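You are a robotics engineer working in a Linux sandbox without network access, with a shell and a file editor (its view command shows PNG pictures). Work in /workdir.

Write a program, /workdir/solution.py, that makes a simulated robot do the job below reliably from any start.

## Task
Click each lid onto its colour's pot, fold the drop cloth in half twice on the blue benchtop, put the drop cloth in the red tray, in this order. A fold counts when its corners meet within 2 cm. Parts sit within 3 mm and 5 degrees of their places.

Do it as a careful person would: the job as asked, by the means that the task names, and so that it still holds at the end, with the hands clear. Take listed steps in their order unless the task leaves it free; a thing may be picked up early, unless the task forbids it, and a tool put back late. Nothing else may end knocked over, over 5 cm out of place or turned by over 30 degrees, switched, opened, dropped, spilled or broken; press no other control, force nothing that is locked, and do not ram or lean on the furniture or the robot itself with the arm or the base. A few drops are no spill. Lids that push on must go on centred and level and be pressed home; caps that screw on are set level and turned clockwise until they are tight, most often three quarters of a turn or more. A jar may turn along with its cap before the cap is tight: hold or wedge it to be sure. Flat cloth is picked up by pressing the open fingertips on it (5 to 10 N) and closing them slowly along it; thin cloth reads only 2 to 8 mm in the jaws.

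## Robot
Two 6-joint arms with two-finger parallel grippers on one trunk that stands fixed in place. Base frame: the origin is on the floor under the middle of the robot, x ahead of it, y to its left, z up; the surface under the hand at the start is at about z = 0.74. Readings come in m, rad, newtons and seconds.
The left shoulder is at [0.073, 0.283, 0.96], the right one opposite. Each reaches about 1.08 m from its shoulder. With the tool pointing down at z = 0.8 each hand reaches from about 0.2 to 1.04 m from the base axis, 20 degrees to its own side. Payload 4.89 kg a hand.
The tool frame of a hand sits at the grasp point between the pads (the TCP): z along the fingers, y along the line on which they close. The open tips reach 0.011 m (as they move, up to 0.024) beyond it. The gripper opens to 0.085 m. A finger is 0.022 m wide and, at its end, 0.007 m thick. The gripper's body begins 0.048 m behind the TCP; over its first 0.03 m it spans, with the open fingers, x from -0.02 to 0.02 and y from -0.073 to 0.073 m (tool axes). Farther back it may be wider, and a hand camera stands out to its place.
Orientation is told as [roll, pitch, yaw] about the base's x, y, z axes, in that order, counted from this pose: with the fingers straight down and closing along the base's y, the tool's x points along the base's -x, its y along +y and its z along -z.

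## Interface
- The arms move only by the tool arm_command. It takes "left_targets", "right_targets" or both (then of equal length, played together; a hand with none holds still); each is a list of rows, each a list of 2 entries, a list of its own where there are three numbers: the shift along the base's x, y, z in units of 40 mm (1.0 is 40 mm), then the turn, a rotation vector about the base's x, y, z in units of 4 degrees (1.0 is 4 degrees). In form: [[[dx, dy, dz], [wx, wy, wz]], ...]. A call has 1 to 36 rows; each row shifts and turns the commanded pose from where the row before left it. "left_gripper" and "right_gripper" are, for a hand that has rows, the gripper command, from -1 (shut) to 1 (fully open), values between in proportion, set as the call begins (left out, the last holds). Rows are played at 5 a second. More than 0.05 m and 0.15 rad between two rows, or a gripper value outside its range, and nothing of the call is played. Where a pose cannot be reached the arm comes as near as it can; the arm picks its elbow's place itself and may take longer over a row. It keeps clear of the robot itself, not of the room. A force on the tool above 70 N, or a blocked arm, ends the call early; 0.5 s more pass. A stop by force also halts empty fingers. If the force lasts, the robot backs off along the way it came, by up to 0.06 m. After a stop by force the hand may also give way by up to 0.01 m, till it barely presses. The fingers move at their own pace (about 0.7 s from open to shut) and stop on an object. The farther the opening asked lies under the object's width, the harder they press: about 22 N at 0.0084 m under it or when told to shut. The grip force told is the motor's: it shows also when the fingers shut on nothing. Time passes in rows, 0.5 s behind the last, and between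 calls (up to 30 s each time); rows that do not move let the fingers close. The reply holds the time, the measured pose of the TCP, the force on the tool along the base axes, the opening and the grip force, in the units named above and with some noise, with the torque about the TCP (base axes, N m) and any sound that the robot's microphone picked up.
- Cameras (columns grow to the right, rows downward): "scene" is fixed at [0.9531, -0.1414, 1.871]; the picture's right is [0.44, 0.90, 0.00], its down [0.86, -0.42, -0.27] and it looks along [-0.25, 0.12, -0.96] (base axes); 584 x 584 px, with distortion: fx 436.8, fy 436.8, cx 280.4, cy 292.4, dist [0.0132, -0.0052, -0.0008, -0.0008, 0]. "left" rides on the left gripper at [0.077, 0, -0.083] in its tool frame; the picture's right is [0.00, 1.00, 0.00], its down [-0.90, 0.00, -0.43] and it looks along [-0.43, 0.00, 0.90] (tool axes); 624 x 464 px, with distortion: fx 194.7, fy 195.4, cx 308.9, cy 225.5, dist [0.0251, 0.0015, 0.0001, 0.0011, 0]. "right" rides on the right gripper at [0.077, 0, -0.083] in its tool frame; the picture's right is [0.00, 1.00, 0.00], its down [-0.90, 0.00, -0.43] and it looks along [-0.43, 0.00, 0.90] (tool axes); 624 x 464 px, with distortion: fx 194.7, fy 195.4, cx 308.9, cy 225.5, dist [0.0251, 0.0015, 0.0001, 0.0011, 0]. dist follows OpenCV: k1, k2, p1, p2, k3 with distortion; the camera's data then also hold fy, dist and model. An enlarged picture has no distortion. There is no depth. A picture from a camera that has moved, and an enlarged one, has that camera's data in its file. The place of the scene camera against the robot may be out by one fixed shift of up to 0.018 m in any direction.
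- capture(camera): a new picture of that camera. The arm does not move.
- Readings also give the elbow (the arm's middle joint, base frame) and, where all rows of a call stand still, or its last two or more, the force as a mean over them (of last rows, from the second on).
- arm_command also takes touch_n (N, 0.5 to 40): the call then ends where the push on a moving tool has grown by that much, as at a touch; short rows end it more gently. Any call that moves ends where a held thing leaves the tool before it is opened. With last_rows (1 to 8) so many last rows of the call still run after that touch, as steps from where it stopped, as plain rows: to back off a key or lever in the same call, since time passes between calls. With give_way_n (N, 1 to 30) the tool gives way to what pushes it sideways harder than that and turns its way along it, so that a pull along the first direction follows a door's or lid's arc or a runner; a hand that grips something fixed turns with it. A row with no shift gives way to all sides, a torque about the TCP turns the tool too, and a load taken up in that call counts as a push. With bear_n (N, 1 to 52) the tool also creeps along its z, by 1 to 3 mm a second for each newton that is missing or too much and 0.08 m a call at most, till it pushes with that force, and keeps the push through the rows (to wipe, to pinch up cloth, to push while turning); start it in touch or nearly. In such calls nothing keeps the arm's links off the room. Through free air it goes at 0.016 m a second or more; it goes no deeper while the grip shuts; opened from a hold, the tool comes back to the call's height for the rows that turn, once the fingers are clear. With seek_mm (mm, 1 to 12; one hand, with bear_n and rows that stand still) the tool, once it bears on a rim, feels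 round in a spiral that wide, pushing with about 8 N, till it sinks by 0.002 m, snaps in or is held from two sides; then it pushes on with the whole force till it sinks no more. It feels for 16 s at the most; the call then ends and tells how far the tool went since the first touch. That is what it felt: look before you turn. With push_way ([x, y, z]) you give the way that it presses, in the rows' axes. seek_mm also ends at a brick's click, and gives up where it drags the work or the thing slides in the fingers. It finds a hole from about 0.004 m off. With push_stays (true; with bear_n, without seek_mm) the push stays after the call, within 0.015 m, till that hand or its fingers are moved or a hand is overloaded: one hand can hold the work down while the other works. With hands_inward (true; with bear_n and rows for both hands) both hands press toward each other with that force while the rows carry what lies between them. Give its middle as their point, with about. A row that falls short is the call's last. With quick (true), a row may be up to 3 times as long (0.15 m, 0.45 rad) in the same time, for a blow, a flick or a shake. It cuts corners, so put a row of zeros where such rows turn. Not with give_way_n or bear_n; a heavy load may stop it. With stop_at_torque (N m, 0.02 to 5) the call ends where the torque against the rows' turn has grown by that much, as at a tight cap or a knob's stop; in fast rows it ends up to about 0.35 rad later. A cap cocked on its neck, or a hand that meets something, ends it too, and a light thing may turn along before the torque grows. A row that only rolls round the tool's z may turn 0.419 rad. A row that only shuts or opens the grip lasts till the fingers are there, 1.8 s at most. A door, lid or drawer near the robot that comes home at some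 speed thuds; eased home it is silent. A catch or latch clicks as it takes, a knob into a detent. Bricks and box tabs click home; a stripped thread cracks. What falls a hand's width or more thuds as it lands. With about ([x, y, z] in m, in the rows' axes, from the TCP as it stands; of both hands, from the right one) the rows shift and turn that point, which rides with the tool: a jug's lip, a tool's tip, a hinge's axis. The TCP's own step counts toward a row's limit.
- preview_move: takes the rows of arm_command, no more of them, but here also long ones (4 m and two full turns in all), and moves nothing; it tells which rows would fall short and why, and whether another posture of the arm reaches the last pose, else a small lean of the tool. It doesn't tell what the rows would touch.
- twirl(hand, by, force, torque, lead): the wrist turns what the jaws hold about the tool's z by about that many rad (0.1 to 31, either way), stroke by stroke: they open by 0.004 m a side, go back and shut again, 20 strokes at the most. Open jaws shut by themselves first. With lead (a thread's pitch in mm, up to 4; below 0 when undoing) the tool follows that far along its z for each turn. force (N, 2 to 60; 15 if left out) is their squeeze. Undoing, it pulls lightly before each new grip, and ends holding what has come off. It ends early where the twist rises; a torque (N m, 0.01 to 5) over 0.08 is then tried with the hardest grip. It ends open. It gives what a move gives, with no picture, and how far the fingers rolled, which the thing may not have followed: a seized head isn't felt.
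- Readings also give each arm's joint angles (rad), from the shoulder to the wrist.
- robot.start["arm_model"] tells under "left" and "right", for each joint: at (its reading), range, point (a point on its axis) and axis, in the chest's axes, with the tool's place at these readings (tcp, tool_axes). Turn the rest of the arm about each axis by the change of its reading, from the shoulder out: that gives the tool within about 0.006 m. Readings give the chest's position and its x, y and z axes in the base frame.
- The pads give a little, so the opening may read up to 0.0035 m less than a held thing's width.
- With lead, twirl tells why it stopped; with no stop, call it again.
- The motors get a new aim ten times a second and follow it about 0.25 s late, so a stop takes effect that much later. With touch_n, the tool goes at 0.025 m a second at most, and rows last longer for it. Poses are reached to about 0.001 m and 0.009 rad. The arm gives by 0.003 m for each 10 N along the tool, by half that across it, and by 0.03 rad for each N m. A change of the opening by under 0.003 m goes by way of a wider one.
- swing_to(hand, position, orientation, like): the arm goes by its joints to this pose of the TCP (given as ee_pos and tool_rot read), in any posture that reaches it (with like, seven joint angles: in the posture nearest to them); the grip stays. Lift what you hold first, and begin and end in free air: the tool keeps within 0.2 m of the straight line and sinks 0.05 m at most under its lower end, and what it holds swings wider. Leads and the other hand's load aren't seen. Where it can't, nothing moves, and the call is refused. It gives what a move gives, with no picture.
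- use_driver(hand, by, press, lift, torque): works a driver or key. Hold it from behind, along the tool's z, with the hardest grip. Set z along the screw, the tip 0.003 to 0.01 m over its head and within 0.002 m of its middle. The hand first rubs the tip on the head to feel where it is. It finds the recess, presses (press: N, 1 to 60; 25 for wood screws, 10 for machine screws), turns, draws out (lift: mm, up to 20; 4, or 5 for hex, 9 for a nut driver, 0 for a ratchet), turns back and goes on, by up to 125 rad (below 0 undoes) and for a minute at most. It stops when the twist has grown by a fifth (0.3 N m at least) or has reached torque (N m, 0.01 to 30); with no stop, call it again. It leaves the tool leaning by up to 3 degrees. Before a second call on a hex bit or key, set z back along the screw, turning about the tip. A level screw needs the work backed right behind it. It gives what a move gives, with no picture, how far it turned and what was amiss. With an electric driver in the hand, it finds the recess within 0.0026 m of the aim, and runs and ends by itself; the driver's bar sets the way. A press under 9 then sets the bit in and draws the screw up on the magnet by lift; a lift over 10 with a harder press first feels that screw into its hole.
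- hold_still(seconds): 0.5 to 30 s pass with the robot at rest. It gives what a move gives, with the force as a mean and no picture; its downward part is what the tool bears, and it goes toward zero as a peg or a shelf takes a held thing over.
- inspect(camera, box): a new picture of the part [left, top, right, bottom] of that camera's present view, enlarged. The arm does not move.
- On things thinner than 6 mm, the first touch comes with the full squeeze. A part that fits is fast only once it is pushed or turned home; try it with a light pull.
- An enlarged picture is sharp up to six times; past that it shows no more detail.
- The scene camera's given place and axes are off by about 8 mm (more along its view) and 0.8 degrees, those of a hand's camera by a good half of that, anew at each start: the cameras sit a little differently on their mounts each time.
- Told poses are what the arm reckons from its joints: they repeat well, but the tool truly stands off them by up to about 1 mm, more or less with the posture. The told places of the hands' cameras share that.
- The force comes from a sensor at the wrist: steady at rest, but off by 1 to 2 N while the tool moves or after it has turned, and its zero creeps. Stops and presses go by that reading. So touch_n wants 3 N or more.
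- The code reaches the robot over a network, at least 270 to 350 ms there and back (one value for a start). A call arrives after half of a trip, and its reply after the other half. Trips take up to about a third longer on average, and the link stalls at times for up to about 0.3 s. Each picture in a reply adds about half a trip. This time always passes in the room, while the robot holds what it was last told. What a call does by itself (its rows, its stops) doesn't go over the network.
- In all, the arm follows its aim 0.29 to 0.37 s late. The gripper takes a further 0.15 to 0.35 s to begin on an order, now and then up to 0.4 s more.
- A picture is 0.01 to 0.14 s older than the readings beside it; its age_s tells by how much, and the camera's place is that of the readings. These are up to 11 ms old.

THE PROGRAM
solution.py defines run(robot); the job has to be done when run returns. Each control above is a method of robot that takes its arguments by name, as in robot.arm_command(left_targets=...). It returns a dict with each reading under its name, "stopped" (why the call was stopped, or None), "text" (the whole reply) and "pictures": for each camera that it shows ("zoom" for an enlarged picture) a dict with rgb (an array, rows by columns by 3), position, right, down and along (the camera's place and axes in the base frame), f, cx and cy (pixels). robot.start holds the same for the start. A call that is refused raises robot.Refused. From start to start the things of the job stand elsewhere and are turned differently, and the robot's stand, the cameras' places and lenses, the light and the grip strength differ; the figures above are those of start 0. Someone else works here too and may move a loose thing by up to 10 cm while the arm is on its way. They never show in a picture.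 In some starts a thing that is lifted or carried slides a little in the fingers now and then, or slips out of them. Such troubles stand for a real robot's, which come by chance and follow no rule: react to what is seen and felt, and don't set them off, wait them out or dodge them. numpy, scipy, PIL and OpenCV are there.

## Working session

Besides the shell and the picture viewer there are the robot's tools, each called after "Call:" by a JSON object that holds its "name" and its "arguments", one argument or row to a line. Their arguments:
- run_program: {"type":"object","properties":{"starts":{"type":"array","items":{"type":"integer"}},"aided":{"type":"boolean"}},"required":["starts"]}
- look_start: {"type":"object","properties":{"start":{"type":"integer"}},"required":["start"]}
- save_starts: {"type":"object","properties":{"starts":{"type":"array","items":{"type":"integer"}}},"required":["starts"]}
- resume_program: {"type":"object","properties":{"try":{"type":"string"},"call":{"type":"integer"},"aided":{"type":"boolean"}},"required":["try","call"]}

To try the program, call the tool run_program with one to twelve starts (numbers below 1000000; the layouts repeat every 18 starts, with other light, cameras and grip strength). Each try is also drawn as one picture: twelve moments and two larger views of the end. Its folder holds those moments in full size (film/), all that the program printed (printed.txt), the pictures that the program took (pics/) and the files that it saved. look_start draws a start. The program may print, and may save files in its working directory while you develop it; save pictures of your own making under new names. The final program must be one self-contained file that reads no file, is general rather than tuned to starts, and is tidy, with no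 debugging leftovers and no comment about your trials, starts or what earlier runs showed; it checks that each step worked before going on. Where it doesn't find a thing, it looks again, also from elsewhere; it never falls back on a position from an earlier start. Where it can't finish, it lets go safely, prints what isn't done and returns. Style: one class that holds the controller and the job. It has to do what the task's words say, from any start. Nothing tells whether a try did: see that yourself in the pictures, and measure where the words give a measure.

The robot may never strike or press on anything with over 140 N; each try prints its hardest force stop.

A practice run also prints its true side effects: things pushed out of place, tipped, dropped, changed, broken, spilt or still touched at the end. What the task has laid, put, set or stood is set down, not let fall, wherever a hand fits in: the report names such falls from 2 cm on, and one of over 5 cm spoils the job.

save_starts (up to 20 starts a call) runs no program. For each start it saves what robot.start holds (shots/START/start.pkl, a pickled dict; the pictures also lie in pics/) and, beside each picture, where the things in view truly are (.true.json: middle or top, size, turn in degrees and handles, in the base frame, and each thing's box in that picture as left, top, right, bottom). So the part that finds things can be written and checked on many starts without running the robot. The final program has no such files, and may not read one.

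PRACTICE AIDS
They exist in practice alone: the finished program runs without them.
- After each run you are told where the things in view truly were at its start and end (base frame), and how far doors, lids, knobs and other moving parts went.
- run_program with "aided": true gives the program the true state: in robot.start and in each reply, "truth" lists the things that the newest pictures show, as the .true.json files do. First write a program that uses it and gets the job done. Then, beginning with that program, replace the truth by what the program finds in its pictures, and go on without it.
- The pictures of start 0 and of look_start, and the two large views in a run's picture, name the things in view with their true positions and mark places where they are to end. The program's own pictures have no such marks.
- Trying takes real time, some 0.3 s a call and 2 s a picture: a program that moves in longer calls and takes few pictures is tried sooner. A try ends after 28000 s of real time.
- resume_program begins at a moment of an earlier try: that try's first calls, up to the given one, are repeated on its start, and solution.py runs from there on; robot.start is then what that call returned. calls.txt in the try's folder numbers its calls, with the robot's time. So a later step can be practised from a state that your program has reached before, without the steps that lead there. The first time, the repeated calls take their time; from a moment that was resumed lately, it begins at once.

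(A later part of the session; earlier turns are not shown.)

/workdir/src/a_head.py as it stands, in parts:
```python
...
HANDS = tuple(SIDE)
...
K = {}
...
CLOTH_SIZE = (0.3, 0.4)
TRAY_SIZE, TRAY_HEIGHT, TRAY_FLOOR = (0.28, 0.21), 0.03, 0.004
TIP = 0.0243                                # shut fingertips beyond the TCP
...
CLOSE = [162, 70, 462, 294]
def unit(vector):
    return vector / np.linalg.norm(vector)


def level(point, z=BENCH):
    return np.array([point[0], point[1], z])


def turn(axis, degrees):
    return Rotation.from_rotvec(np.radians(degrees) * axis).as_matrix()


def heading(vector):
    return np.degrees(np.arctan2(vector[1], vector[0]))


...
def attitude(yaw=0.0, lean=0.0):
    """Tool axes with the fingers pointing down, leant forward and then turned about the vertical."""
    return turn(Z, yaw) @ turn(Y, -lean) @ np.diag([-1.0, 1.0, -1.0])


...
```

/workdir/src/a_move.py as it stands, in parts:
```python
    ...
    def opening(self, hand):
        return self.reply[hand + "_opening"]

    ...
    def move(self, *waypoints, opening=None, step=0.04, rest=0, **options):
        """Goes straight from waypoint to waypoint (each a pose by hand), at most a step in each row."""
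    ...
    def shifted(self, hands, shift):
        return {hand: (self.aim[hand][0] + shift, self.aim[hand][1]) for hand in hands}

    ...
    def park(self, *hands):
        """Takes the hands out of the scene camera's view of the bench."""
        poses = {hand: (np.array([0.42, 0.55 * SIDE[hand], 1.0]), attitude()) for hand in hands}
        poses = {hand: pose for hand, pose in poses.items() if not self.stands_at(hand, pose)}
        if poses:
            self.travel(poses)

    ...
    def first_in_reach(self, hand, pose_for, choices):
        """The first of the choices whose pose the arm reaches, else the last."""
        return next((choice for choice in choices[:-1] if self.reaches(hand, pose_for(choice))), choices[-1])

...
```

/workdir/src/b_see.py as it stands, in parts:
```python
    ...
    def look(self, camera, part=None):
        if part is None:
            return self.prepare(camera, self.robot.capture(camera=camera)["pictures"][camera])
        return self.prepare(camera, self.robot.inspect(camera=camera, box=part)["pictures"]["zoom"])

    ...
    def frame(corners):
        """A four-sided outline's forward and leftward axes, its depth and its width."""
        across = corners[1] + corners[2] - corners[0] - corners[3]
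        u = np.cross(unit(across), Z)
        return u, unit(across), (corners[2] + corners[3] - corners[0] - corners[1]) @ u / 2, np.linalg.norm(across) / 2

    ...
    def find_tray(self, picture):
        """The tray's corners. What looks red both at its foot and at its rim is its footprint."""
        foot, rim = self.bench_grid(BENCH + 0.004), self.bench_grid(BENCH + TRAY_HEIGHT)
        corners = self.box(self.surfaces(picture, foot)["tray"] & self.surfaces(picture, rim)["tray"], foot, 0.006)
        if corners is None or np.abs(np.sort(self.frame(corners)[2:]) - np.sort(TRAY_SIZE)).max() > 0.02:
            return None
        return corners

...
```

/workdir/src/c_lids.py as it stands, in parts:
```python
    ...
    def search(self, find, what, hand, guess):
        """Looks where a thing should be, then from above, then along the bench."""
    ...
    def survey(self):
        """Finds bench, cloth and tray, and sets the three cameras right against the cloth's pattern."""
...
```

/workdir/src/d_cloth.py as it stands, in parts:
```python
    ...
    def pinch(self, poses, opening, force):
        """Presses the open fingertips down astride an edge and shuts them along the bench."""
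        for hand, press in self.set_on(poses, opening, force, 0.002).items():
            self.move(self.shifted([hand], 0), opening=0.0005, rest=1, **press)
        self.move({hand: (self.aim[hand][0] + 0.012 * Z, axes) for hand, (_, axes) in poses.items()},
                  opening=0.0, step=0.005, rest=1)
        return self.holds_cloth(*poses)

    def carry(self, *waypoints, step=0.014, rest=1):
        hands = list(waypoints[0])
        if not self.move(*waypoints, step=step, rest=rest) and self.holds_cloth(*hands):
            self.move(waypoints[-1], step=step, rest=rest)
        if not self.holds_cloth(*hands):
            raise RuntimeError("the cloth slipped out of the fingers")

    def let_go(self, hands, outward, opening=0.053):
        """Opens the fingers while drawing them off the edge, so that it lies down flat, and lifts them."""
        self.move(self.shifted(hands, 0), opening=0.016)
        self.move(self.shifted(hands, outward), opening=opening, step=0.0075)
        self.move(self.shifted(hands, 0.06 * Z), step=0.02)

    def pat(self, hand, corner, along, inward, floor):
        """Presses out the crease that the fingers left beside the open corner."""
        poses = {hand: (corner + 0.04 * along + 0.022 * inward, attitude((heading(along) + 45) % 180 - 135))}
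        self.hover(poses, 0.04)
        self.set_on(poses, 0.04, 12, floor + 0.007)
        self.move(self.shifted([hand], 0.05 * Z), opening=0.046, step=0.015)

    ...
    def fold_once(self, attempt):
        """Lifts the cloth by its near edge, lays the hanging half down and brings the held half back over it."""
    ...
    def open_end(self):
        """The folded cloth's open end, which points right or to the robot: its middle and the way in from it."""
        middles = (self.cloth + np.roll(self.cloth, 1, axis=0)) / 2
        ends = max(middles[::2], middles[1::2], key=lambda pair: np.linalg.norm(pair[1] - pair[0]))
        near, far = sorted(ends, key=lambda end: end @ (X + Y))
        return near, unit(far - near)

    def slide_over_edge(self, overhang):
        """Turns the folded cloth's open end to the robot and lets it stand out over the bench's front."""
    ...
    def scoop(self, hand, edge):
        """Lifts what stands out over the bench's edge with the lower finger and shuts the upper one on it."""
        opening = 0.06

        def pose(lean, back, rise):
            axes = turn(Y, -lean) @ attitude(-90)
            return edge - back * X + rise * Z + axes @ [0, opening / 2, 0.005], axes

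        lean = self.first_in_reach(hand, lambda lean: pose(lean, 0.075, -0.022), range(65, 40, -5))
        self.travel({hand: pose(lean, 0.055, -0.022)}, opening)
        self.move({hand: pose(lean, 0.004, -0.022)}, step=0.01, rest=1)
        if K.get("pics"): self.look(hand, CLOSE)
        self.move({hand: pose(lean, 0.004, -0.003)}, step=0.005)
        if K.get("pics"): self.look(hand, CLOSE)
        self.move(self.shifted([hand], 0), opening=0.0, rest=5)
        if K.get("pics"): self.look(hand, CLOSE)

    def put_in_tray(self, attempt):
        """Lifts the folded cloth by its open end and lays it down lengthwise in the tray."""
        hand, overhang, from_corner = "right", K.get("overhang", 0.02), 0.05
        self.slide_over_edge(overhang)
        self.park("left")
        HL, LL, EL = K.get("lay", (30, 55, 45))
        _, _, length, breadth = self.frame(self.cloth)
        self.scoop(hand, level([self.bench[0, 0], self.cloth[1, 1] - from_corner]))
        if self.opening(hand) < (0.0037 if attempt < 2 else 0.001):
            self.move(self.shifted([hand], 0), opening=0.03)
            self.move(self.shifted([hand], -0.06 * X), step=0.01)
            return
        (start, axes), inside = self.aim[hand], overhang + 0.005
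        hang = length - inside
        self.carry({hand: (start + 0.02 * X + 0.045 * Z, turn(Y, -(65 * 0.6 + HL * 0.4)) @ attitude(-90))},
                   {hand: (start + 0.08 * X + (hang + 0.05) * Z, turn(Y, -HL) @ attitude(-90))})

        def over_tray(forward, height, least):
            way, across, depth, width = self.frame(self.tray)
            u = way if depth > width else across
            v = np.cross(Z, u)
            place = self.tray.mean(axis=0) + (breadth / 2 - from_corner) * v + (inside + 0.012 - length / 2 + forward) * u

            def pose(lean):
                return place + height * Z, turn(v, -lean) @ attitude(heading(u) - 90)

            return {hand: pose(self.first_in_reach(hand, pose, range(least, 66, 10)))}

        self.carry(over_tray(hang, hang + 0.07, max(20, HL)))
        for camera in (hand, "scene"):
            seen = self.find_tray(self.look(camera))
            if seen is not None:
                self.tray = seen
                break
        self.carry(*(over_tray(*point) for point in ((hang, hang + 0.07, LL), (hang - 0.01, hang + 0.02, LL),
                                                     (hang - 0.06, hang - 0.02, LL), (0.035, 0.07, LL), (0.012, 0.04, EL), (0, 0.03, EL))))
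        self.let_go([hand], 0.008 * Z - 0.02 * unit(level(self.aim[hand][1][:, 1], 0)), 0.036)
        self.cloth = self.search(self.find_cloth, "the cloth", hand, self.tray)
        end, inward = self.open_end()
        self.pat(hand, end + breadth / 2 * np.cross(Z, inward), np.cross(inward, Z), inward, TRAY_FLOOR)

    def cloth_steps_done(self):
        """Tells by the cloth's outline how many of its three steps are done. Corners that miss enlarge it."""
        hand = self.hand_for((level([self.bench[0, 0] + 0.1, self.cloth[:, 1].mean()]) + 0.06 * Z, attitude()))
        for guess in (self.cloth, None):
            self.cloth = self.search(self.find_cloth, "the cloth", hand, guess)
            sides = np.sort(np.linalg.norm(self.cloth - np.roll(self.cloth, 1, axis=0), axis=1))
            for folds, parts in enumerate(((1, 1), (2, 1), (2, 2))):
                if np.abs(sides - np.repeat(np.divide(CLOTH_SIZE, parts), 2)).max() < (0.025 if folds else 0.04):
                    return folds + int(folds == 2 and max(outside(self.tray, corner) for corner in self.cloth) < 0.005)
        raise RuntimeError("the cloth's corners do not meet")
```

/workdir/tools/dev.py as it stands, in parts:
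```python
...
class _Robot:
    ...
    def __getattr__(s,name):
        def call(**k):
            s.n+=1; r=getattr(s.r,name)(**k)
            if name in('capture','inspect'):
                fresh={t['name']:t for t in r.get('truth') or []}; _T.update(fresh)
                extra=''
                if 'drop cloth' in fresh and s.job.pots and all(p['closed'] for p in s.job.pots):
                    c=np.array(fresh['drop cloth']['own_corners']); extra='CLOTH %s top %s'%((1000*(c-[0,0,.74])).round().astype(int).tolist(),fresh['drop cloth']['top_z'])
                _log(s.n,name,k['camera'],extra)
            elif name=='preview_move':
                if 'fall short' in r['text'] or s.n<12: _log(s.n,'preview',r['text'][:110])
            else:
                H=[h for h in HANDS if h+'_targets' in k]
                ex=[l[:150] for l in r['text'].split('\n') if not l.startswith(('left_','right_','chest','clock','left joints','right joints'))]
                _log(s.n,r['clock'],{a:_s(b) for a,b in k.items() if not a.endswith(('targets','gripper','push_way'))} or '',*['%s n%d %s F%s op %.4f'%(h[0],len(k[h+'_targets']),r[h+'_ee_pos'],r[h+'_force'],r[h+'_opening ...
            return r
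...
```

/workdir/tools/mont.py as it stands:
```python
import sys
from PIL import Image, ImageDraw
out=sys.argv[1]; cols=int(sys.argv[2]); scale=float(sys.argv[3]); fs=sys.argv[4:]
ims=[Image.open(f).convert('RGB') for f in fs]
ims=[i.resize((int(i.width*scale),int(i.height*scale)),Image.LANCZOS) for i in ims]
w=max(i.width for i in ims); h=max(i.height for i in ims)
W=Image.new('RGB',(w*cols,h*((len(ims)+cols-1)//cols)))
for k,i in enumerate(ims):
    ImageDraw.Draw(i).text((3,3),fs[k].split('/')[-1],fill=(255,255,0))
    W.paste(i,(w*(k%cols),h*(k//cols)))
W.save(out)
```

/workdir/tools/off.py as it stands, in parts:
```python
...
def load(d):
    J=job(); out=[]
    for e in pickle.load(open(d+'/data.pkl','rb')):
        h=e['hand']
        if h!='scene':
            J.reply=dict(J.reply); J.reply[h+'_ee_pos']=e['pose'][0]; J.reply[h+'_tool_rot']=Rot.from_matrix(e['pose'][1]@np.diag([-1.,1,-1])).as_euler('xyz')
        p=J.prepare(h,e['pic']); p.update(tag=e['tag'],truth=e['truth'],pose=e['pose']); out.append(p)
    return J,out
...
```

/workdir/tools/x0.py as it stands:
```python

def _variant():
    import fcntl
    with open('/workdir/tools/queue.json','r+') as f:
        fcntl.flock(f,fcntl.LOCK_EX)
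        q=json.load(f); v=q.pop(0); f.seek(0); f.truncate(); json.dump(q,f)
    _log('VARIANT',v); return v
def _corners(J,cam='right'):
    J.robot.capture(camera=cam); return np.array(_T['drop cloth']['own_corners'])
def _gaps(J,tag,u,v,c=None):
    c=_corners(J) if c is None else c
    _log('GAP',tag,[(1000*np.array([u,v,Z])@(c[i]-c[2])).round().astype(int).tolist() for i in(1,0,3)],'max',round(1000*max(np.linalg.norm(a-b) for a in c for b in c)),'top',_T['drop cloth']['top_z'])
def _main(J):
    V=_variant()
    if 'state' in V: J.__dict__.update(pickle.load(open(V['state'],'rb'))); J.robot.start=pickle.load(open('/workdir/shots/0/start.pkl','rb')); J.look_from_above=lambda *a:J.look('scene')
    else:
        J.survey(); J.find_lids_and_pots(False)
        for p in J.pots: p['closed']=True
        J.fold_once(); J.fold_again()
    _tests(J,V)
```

View /tmp/m.png

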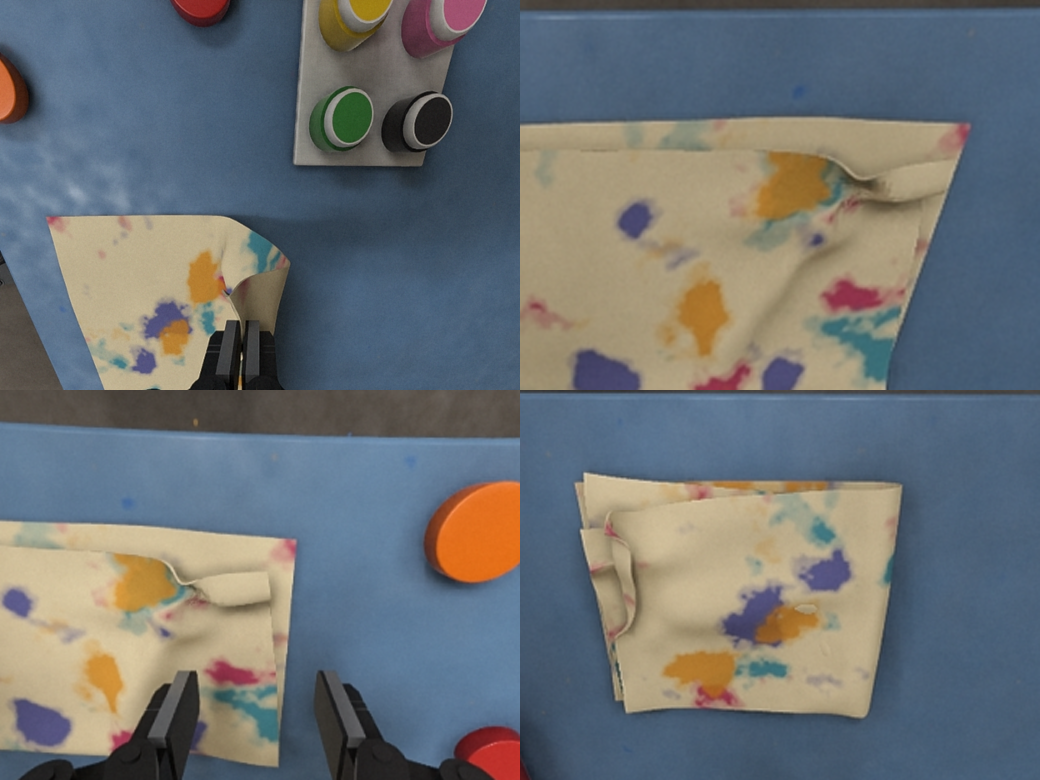

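```bash
cd /workdir && sed -i "s/F%s op %.4f'%(h\[0\],len(k\[h+'_targets'\]),r\[h+'_ee_pos'\],r\[h+'_force'\],r\[h+'_opening'\])/F%s g%.0f op %.4f'%(h[0],len(k[h+'_targets']),r[h+'_ee_pos'],r[h+'_force'],r[h+'_finger_force'],r[h+'_opening'])/" tools/dev.py && cat > tools/x5.py <<'E'

def _main(J):
    V=_variant(); d='/workdir/runs/'+V['run']
    J.__dict__.update(pickle.load(open(d+'/survey.pkl','rb')))
    H=['left']
    def snap(): J.robot.inspect(camera='left',box=[220,150,400,285])
    J.move(J.shifted(H,0),opening=V['close'],rest=1,bear_n=5.0,push_way=[0,0,-1]); snap()
    J.move(J.shifted(H,.012*Z),opening=V['hold'],step=.005,rest=1)
    J.move(J.shifted(H,.014*Z),step=.005,rest=10); snap()
    J.let_go(H,-.018*X); J.move(J.shifted(H,-.04*Z-.02*Y+.018*X)); snap()
E
./mk tools/dev.py tools/x0.py tools/x5.py; python3 -c "
import json
json.dump([{'run':'032_start19','close':.0005,'hold':0.},{'run':'032_start19','close':.0005,'hold':None}],open('/workdir/tools/queue.json','w'))"
```

```text
960 solution.py
```

Call:
{"name": "resume_program", "arguments": {
  "try": "032_start19",
  "call": 41,
  "aided": true
}}

```text
start 19: the program ran to its end; ended at 85 s after 10 calls; force stops 0; side effects: drop cloth is still touched; picture: runs/033_start19/film.png
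truly, at the start (base frame, m): red pot lid middle [0.741, 0.264, 0.746], turned 4.0 degrees; orange pot lid middle [0.611, 0.209, 0.746], turned -29.0 degrees; yellow pot lid middle [0.692, 0.331, 0.746], turned -31.0 degrees; green pot lid middle [0.667, 0.42, 0.746], turned -95.0 degrees; blue pot lid middle [0.74, 0.511, 0.746], turned -67.0 degrees; purple pot lid middle [0.765, 0.349, 0.746], turned -170.0 degrees; pink pot lid middle [0.822, 0.455, 0.746], turned 171.0 degrees; black pot lid middle [0.596, 0.325, 0.746], turned -121.0 degrees; drop cloth middle [0.79, -0.09, 0.741], its own corners [[0.638, 0.107, 0.741], [0.643, -0.29, 0.741], [0.94, -0.283, 0.741], [0.935, 0.105, 0.741]], 100% lying open; blue benchtop top [0.935, -0.05, 0.74], turned 0.0 degrees; cloth tray top [0.901, -0.447, 0.744], turned -88.0 degrees; paint pot set middle [0.865, 0.285, 0.758], turned -90.0 degrees
truly, at the end (base frame, m): red pot lid middle [0.741, 0.264, 0.746], turned 4.0 degrees; orange pot lid middle [0.611, 0.209, 0.746], turned -29.0 degrees; yellow pot lid middle [0.692, 0.331, 0.746], turned -31.0 degrees; green pot lid middle [0.667, 0.42, 0.746], turned -95.0 degrees; blue pot lid middle [0.74, 0.511, 0.746], turned -67.0 degrees; purple pot lid middle [0.765, 0.349, 0.746], turned -170.0 degrees; pink pot lid middle [0.822, 0.455, 0.746], turned 171.0 degrees; black pot lid middle [0.596, 0.325, 0.746], turned -121.0 degrees; drop cloth middle [0.781, -0.084, 0.741], its own corners [[0.623, 0.096, 0.741], [0.643, -0.286, 0.741], [0.939, -0.272, 0.741], [0.912, 0.124, 0.741]], 100% lying open; blue benchtop top [0.935, -0.05, 0.74], turned 0.0 degrees; cloth tray top [0.901, -0.447, 0.744], turned -88.0 degrees; red tray middle [0.901, -0.447, 0.755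], turned -88.0 degrees; paint pot set middle [0.865, 0.285, 0.758], turned -90.0 degrees
```

Call:
{"name": "resume_program", "arguments": {
  "try": "032_start19",
  "call": 41,
  "aided": true
}}

```text
start 19: the program ran to its end; ended at 85 s after 10 calls; force stops 0; side effects: drop cloth is still touched; picture: runs/034_start19/film.png
truly, at the start (base frame, m): red pot lid middle [0.741, 0.264, 0.746], turned 4.0 degrees; orange pot lid middle [0.611, 0.209, 0.746], turned -29.0 degrees; yellow pot lid middle [0.692, 0.331, 0.746], turned -31.0 degrees; green pot lid middle [0.667, 0.42, 0.746], turned -95.0 degrees; blue pot lid middle [0.74, 0.511, 0.746], turned -67.0 degrees; purple pot lid middle [0.765, 0.349, 0.746], turned -170.0 degrees; pink pot lid middle [0.822, 0.455, 0.746], turned 171.0 degrees; black pot lid middle [0.596, 0.325, 0.746], turned -121.0 degrees; drop cloth middle [0.79, -0.09, 0.741], its own corners [[0.638, 0.107, 0.741], [0.643, -0.29, 0.741], [0.94, -0.283, 0.741], [0.935, 0.105, 0.741]], 100% lying open; blue benchtop top [0.935, -0.05, 0.74], turned 0.0 degrees; cloth tray top [0.901, -0.447, 0.744], turned -88.0 degrees; paint pot set middle [0.865, 0.285, 0.758], turned -90.0 degrees
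truly, at the end (base frame, m): red pot lid middle [0.741, 0.264, 0.746], turned 4.0 degrees; orange pot lid middle [0.611, 0.209, 0.746], turned -29.0 degrees; yellow pot lid middle [0.692, 0.331, 0.746], turned -31.0 degrees; green pot lid middle [0.667, 0.42, 0.746], turned -95.0 degrees; blue pot lid middle [0.74, 0.511, 0.746], turned -67.0 degrees; purple pot lid middle [0.765, 0.349, 0.746], turned -170.0 degrees; pink pot lid middle [0.822, 0.455, 0.746], turned 171.0 degrees; black pot lid middle [0.596, 0.325, 0.746], turned -121.0 degrees; drop cloth middle [0.781, -0.084, 0.741], its own corners [[0.623, 0.096, 0.741], [0.643, -0.286, 0.741], [0.939, -0.272, 0.741], [0.912, 0.124, 0.741]], 100% lying open; blue benchtop top [0.935, -0.05, 0.74], turned 0.0 degrees; cloth tray top [0.901, -0.447, 0.744], turned -88.0 degrees; red tray middle [0.901, -0.447, 0.755], turned -88.0 degrees; paint pot set middle [0.865, 0.285, 0.758], turned -90.0 degrees
```

```bash
cd /workdir && for r in 033 034; do cut -c1-140 runs/${r}_start19/log.txt; done; ./py tools/mont.py /tmp/m.png 3 0.6 $(ls runs/033_start19/pics/*zoom.png | tail -3) $(ls runs/034_start19/pics/*zoom.png | tail -3)
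```

```text
START 02:15:37
VARIANT {'run': '032_start19', 'close': 0.0005, 'hold': 0.0}
1 71.8 {'bear_n': 5.0} l n2 [0.6544, 0.0698, 0.7652] F[0.4, -6.7, 4.9] g31 op 0.0029 
2 inspect left 
3 74.0  l n4 [0.6529, 0.0702, 0.7726] F[0.0, -6.3, -2.8] g31 op 0.0029 
4 77.6  l n13 [0.6534, 0.07, 0.7864] F[-0.3, -6.5, -2.6] g31 op 0.0029 
5 inspect left 
6 79.7  l n1 [0.6532, 0.0703, 0.7866] F[-0.4, -5.3, -2.5] g0 op 0.0157 
7 81.2  l n3 [0.6352, 0.0701, 0.7869] F[-0.1, -4.9, -2.6] g0 op 0.0528 
8 83.0  l n4 [0.6346, 0.0705, 0.8466] F[0.3, -5.6, -2.7] g0 op 0.0528 
9 84.3  l n2 [0.6531, 0.0501, 0.8065] F[-0.4, -5.5, -1.9] g0 op 0.0528 
10 inspect left 
END 02:16:11
START 02:16:33
VARIANT {'run': '032_start19', 'close': 0.0005, 'hold': None}
1 71.8 {'bear_n': 5.0} l n2 [0.6544, 0.0698, 0.7652] F[0.4, -6.7, 4.9] g31 op 0.0029 
2 inspect left 
3 74.0  l n4 [0.6529, 0.0702, 0.7726] F[0.0, -6.3, -2.8] g31 op 0.0029 
4 77.6  l n13 [0.6534, 0.07, 0.7864] F[-0.3, -6.5, -2.6] g31 op 0.0029 
5 inspect left 
6 79.7  l n1 [0.6532, 0.0703, 0.7866] F[-0.4, -5.3, -2.5] g0 op 0.0157 
7 81.2  l n3 [0.6352, 0.0701, 0.7869] F[-0.1, -4.9, -2.6] g0 op 0.0528 
8 83.0  l n4 [0.6346, 0.0705, 0.8466] F[0.3, -5.6, -2.7] g0 op 0.0528 
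9 84.3  l n2 [0.6531, 0.0501, 0.8065] F[-0.4, -5.5, -1.9] g0 op 0.0528 
10 inspect left 
END 02:17:03
```

View /tmp/m.png

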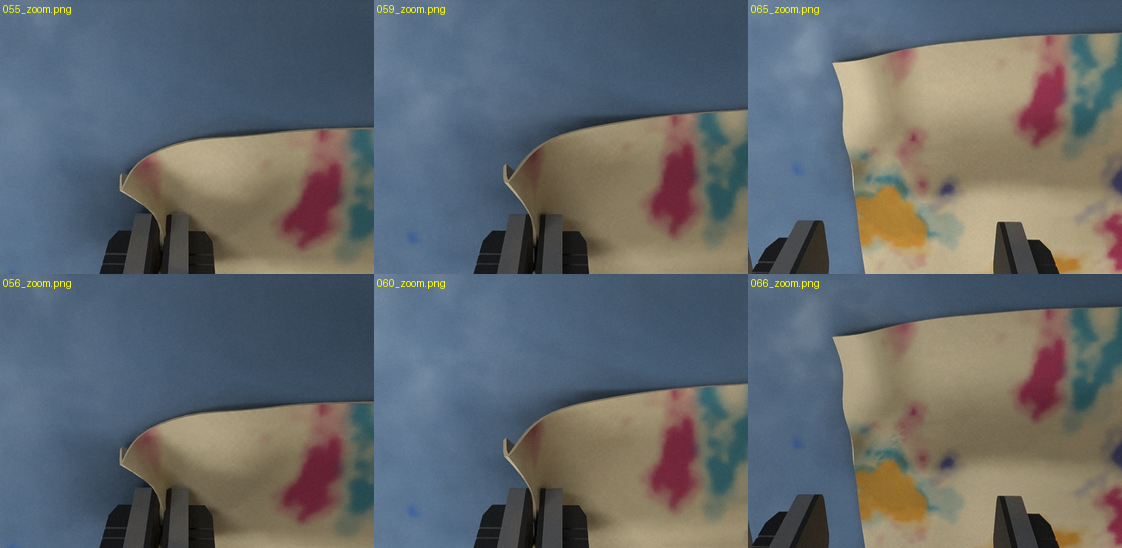

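```bash
cd /workdir && cat > tools/x5.py <<'E'

def _main(J):
    V=_variant(); d='/workdir/runs/'+V['run']
    J.__dict__.update(pickle.load(open(d+'/survey.pkl','rb')))
    def snap(): J.robot.inspect(camera='left',box=[220,150,400,285])
    snap()
    for op,dx,dz in V['steps']:
        J.move(J.shifted(HANDS,dx*X+dz*Z),opening=op,step=.0075); snap()
E
./mk tools/dev.py tools/x0.py tools/x5.py; python3 -c "
import json
json.dump([{'run':'032_start19','steps':[[.016,0,0],[.053,-.018,0],[.053,0,.03]]},{'run':'032_start19','steps':[[.053,-.021,0],[.053,0,0],[.053,0,.03]]}],open('/workdir/tools/queue.json','w'))"
```

```text
958 solution.py
```

Call:
{"name": "resume_program", "arguments": {
  "try": "032_start19",
  "call": 50,
  "aided": true
}}

```text
start 19: the program ran to its end; ended at 102 s after 7 calls; force stops 0; side effects: none; picture: runs/035_start19/film.png
truly, at the start (base frame, m): red pot lid middle [0.741, 0.264, 0.746], turned 4.0 degrees; orange pot lid middle [0.611, 0.209, 0.746], turned -29.0 degrees; yellow pot lid middle [0.692, 0.331, 0.746], turned -31.0 degrees; green pot lid middle [0.667, 0.42, 0.746], turned -95.0 degrees; blue pot lid middle [0.74, 0.511, 0.746], turned -67.0 degrees; purple pot lid middle [0.765, 0.349, 0.746], turned -170.0 degrees; pink pot lid middle [0.822, 0.455, 0.746], turned 171.0 degrees; black pot lid middle [0.596, 0.325, 0.746], turned -121.0 degrees; drop cloth middle [0.79, -0.09, 0.741], its own corners [[0.638, 0.107, 0.741], [0.643, -0.29, 0.741], [0.94, -0.283, 0.741], [0.935, 0.105, 0.741]], 100% lying open; blue benchtop top [0.935, -0.05, 0.74], turned 0.0 degrees; cloth tray top [0.901, -0.447, 0.744], turned -88.0 degrees; paint pot set middle [0.865, 0.285, 0.758], turned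 -90.0 degrees
truly, at the end (base frame, m): red pot lid middle [0.741, 0.264, 0.746], turned 4.0 degrees; orange pot lid middle [0.611, 0.209, 0.746], turned -29.0 degrees; yellow pot lid middle [0.692, 0.331, 0.746], turned -31.0 degrees; green pot lid middle [0.667, 0.42, 0.746], turned -95.0 degrees; blue pot lid middle [0.74, 0.511, 0.746], turned -67.0 degrees; purple pot lid middle [0.765, 0.349, 0.746], turned -170.0 degrees; pink pot lid middle [0.822, 0.455, 0.746], turned 171.0 degrees; black pot lid middle [0.596, 0.325, 0.746], turned -121.0 degrees; drop cloth middle [0.69, -0.066, 0.742], its own corners [[0.63, 0.119, 0.761], [0.622, -0.258, 0.743], [0.624, -0.265, 0.741], [0.616, 0.131, 0.741]], 51% lying open; blue benchtop top [0.935, -0.05, 0.74], turned 0.0 degrees; cloth tray top [0.901, -0.447, 0.744], turned -88.0 degrees; paint pot set middle [0.865, 0.285, 0.758], turned -90.0 degrees; red tray middle [0.901, -0.447, 0.755], turned -88.0 degrees
```

```bash
cd /workdir && ./py tools/mont.py /tmp/m.png 2 0.7 $(ls runs/035_start19/pics/*zoom.png | tail -4)
```

```text
(no output)
```

View /tmp/m.png

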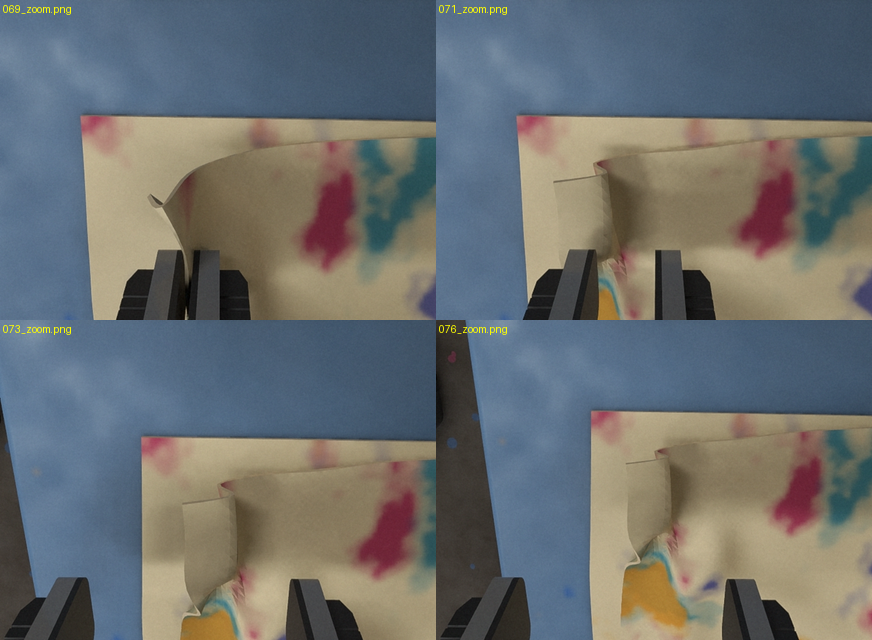

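Call:
{"name": "resume_program", "arguments": {
  "try": "032_start19",
  "call": 50,
  "aided": true
}}

```text
start 19: the program ran to its end; ended at 102 s after 7 calls; force stops 0; side effects: none; picture: runs/036_start19/film.png
truly, at the start (base frame, m): red pot lid middle [0.741, 0.264, 0.746], turned 4.0 degrees; orange pot lid middle [0.611, 0.209, 0.746], turned -29.0 degrees; yellow pot lid middle [0.692, 0.331, 0.746], turned -31.0 degrees; green pot lid middle [0.667, 0.42, 0.746], turned -95.0 degrees; blue pot lid middle [0.74, 0.511, 0.746], turned -67.0 degrees; purple pot lid middle [0.765, 0.349, 0.746], turned -170.0 degrees; pink pot lid middle [0.822, 0.455, 0.746], turned 171.0 degrees; black pot lid middle [0.596, 0.325, 0.746], turned -121.0 degrees; drop cloth middle [0.79, -0.09, 0.741], its own corners [[0.638, 0.107, 0.741], [0.643, -0.29, 0.741], [0.94, -0.283, 0.741], [0.935, 0.105, 0.741]], 100% lying open; blue benchtop top [0.935, -0.05, 0.74], turned 0.0 degrees; cloth tray top [0.901, -0.447, 0.744], turned -88.0 degrees; paint pot set middle [0.865, 0.285, 0.758], turned -90.0 degrees
truly, at the end (base frame, m): red pot lid middle [0.741, 0.264, 0.746], turned 4.0 degrees; orange pot lid middle [0.611, 0.209, 0.746], turned -29.0 degrees; yellow pot lid middle [0.692, 0.331, 0.746], turned -31.0 degrees; green pot lid middle [0.667, 0.42, 0.746], turned -95.0 degrees; blue pot lid middle [0.74, 0.511, 0.746], turned -67.0 degrees; purple pot lid middle [0.765, 0.349, 0.746], turned -170.0 degrees; pink pot lid middle [0.822, 0.455, 0.746], turned 171.0 degrees; black pot lid middle [0.596, 0.325, 0.746], turned -121.0 degrees; drop cloth middle [0.689, -0.066, 0.742], its own corners [[0.619, 0.113,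 0.749], [0.62, -0.258, 0.743], [0.623, -0.266, 0.741], [0.616, 0.131, 0.741]], 51% lying open; blue benchtop top [0.935, -0.05, 0.74], turned 0.0 degrees; cloth tray top [0.901, -0.447, 0.744], turned -88.0 degrees; paint pot set middle [0.865, 0.285, 0.758], turned -90.0 degrees; red tray middle [0.901, -0.447, 0.755], turned -88.0 degrees
```

```bash
cd /workdir && ./py tools/mont.py /tmp/m.png 4 0.5 $(ls runs/036_start19/pics/*zoom.png | tail -4)
```

```text
(no output)
```

View /tmp/m.png

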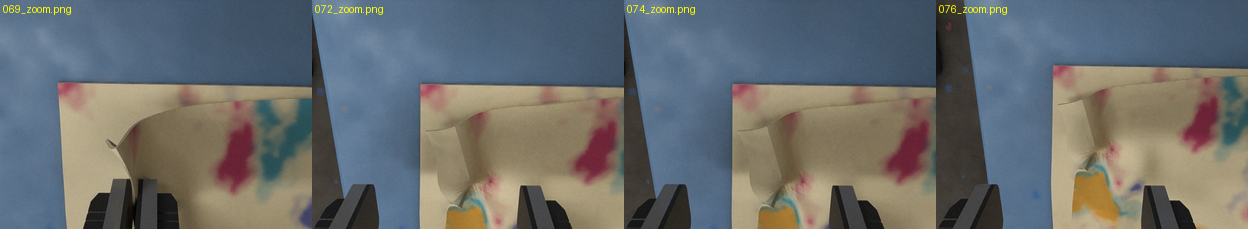

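```bash
cd /workdir && python3 - <<'E'
s=open('src/d_cloth.py').read()
s=s.replace("opening=0.0005, rest=1, **press","opening=K.get('close', 0.0005), rest=1, **press").replace("opening=0.0, step=0.005, rest=1)","opening=K.get('hold', 0.0), step=0.005, rest=1)")
open('src/d_cloth.py','w').write(s)
E
cat > tools/x5.py <<'E'

def _restore(J,V):
    import re
    d='/workdir/runs/'+V['run']; J.__dict__.update(pickle.load(open(d+'/fold_once.pkl','rb')))
    L=open(d+'/log.txt').read(); L=L[:L.index('\n%d '%(V['call']+1))]
    for n in('cloth','tray'): setattr(J,n,np.array([level(c) for c in eval(re.findall(r'=> find_%s (\[.*\])'%n,L)[-1])]))
def _main(J):
    V=_variant(); K.update(V); _restore(J,V)
    getattr(J,V['step'])(0); J.cloth_steps_done()
E
./mk tools/dev.py tools/x0.py tools/x5.py; python3 -c "
import json
b={'run':'032_start19','call':35,'step':'fold_once'}
json.dump([dict(b,close=.0012,hold=None),b],open('/workdir/tools/queue.json','w'))"
```

```text
959 solution.py
```

Call:
{"name": "resume_program", "arguments": {
  "try": "032_start19",
  "call": 35,
  "aided": true
}}

```text
start 19: the program ran to its end; ended at 111 s after 23 calls; force stops 0; side effects: none; picture: runs/037_start19/film.png
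truly, at the start (base frame, m): red pot lid middle [0.741, 0.264, 0.746], turned 4.0 degrees; orange pot lid middle [0.611, 0.209, 0.746], turned -29.0 degrees; yellow pot lid middle [0.692, 0.331, 0.746], turned -31.0 degrees; green pot lid middle [0.667, 0.42, 0.746], turned -95.0 degrees; blue pot lid middle [0.74, 0.511, 0.746], turned -67.0 degrees; purple pot lid middle [0.765, 0.349, 0.746], turned -170.0 degrees; pink pot lid middle [0.822, 0.455, 0.746], turned 171.0 degrees; black pot lid middle [0.596, 0.325, 0.746], turned -121.0 degrees; drop cloth middle [0.79, -0.09, 0.741], its own corners [[0.638, 0.107, 0.741], [0.643, -0.29, 0.741], [0.94, -0.283, 0.741], [0.935, 0.105, 0.741]], 100% lying open; blue benchtop top [0.935, -0.05, 0.74], turned 0.0 degrees; cloth tray top [0.901, -0.447, 0.744], turned -88.0 degrees; paint pot set middle [0.865, 0.285, 0.758], turned -90.0 degrees
truly, at the end (base frame, m): red pot lid middle [0.741, 0.264, 0.746], turned 4.0 degrees; orange pot lid middle [0.611, 0.209, 0.746], turned -29.0 degrees; yellow pot lid middle [0.692, 0.331, 0.746], turned -31.0 degrees; green pot lid middle [0.667, 0.42, 0.746], turned -95.0 degrees; blue pot lid middle [0.74, 0.511, 0.746], turned -67.0 degrees; purple pot lid middle [0.765, 0.349, 0.746], turned -170.0 degrees; pink pot lid middle [0.822, 0.455, 0.746], turned 171.0 degrees; black pot lid middle [0.596, 0.325, 0.746], turned -121.0 degrees; drop cloth middle [0.689, -0.069, 0.742], its own corners [[0.623, 0.126, 0.744], [0.619, -0.264, 0.744], [0.617, -0.266, 0.741], [0.622, 0.13, 0.741]], 51% lying open; blue benchtop top [0.935, -0.05, 0.74], turned 0.0 degrees; cloth tray top [0.901, -0.447, 0.744], turned -88.0 degrees
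```

```bash
cd /workdir && cut -c1-190 runs/037_start19/log.txt | tail -22
```

```text
7 72.0 {'bear_n': 4.8} l n2 [0.6528, 0.07, 0.7651] F[0.6, -6.1, 5.0] g31 op 0.0026 
8 75.1 {'bear_n': 7.0} r n2 [0.6584, -0.2548, 0.7655] F[2.6, -3.0, 6.2] g31 op 0.0026 
9 76.9  l n4 [0.6515, 0.0703, 0.7729] F[-0.3, -5.5, -2.5] g31 op 0.0026 r n4 [0.6582, -0.2545, 0.7747] F[1.5, -3.4, -0.5] g31 op 0.0026 
=> pinch True 
=> strip_place [0.614, -0.0707, 0.74] 
10 80.2  l n12 [0.6715, 0.0685, 1.0488] F[-0.4, -4.4, -2.8] g31 op 0.0026 r n12 [0.6778, -0.2522, 1.0466] F[2.1, -3.3, -0.2] g31 op 0.0026 
11 88.4  l n36 [0.7502, 0.0905, 0.9342] F[0.1, -4.8, -2.3] g31 op 0.0026 r n36 [0.7497, -0.2309, 0.9318] F[1.6, -3.5, 0.6] g30 op 0.0026 
12 91.2  l n9 [0.7496, 0.0901, 0.8744] F[-0.1, -5.3, -2.4] g31 op 0.0026 r n9 [0.7497, -0.2316, 0.8739] F[2.4, -3.1, 0.3] g30 op 0.0026 
13 inspect left CLOTH [[748, 125, 110], [744, -260, 108], [617, -266, 1], [622, 130, 1]] top 0.865
14 inspect right CLOTH [[748, 125, 110], [744, -260, 108], [617, -266, 1], [622, 130, 1]] top 0.865
=> lower_edge [[0.619, 0.1289, 0.74], [0.616, -0.2672, 0.74]] 
15 95.9  l n14 [0.6535, 0.0914, 0.793] F[-0.2, -4.9, -2.6] g31 op 0.0026 r n14 [0.6512, -0.2301, 0.7928] F[2.2, -3.3, 0.4] g31 op 0.0026 
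16 97.5  l n1 [0.6535, 0.0914, 0.7931] F[0.3, -4.7, -2.2] g0 op 0.0163 r n1 [0.6512, -0.2302, 0.7928] F[1.9, -3.1, 0.2] g0 op 0.0163 
17 99.0  l n3 [0.6356, 0.0913, 0.793] F[0.2, -5.1, -2.1] g0 op 0.0531 r n3 [0.6335, -0.2302, 0.7927] F[1.9, -3.2, 0.2] g0 op 0.0531 
18 100.8  l n4 [0.6355, 0.0915, 0.8529] F[0.5, -4.5, -3.3] g0 op 0.0531 r n4 [0.6331, -0.2304, 0.8526] F[1.6, -3.6, 0.1] g0 op 0.0531 
=> fold_once None call 18 02:22:40
19 105.1  l n17 [0.4202, 0.5507, 1.0246] F[0.9, -0.6, -0.3] g0 op 0.0531 
22 110.8  r n16 [0.6612, -0.0699, 1.0135] F[0.2, -0.1, 0.7] g22 op 0.0000 
23 inspect right CLOTH [[623, 126, 4], [619, -264, 4], [617, -266, 1], [622, 130, 1]] top 0.753
=> find_cloth [[0.618, -0.266], [0.618, 0.131], [0.768, 0.133], [0.766, -0.267]] 
=> cloth_steps_done 1 
END 02:22:49
```

```bash
cd /workdir && python3 - <<'E'
s=open('src/d_cloth.py').read()
s=s.replace("opening=K.get('close', 0.0005), rest=1, **press","opening=0.0005, rest=1, **press").replace("opening=K.get('hold', 0.0), step=0.005, rest=1)","opening=0.0, step=0.005, rest=1)")
s=s.replace('''        if K.get("pics"): self.look(hand, CLOSE)
''','')
a=s.index("    def put_in_tray"); b=s.index("    def cloth_steps_done")
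s=s[:a]+'''    def put_in_tray(self, attempt):
        """Lifts the folded cloth by its open end and lays it down lengthwise in the tray."""
        hand, overhang, from_corner = "right", 0.02, 0.05
        self.slide_over_edge(overhang)
        self.park("left")
        _, _, length, breadth = self.frame(self.cloth)
        self.scoop(hand, level([self.bench[0, 0], self.cloth[1, 1] - from_corner]))
        if self.opening(hand) < (FOUR_LAYERS if attempt < 2 else 0.001):
            self.move(self.shifted([hand], 0), opening=0.03)
            self.move(self.shifted([hand], -0.06 * X), step=0.01)
            return
        (start, axes), hang = self.aim[hand], length - overhang - 0.005
        self.carry({hand: (start + 0.02 * X + 0.045 * Z, turn(Y, 14) @ axes)},
                   {hand: (start + 0.08 * X + (hang + 0.05) * Z, turn(Y, -30) @ attitude(-90))})

        def over_tray(forward, height, least_lean):
            """The hand leans back about as it did at the bench's edge, which keeps the layers flush."""
            way, across, depth, width = self.frame(self.tray)
            u = turn(Z, -8) @ (way if depth > width else across)        # held off its middle, the cloth hangs askew
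            v = np.cross(Z, u)
            place = self.tray.mean(axis=0) + 0.015 * v + (length / 2 - hang + forward + 0.004) * u + height * Z

            def pose(lean):
                return place, turn(v, -lean) @ attitude(heading(u) - 90)

            return {hand: pose(self.first_in_reach(hand, pose, range(least_lean, 66, 10)))}

        self.carry(over_tray(hang, hang + 0.07, 30))
        for camera in (hand, "scene"):
            seen = self.find_tray(self.look(camera))
            if seen is not None:
                self.tray = seen
                break
        self.carry(*(over_tray(*point) for point in ((hang, hang + 0.07, 52), (hang - 0.01, hang + 0.02, 52),
                                                     (hang - 0.06, hang - 0.02, 52), (0.035, 0.07, 52),
                                                     (0.012, 0.042, 45), (0, 0.032, 45))))
        self.let_go([hand], 0.008 * Z - 0.02 * unit(level(self.aim[hand][1][:, 1], 0)), 0.036)
        self.cloth = self.search(self.find_cloth, "the cloth", hand, self.tray)
        end, inward = self.open_end()
        self.pat(hand, end + breadth / 2 * np.cross(Z, inward), np.cross(inward, Z), inward, TRAY_FLOOR)

'''+s[b:]
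open('src/d_cloth.py','w').write(s)
s=open('src/a_head.py').read().replace("K = {}\n","").replace("TRAY_SIZE, TRAY_HEIGHT","FOUR_LAYERS = 0.0036                        # the least that the twice folded cloth reads in the jaws\nTRAY_SIZE, TRAY_HEIGHT")
open('src/a_head.py','w').write(s)
s=open('tools/dev.py').read().replace("_T={}","_T={}; K={}"); open('tools/dev.py','w').write(s)
E
grep -n "K\b" src/*.py; ./mk tools/dev.py
```

```text
927 solution.py
```

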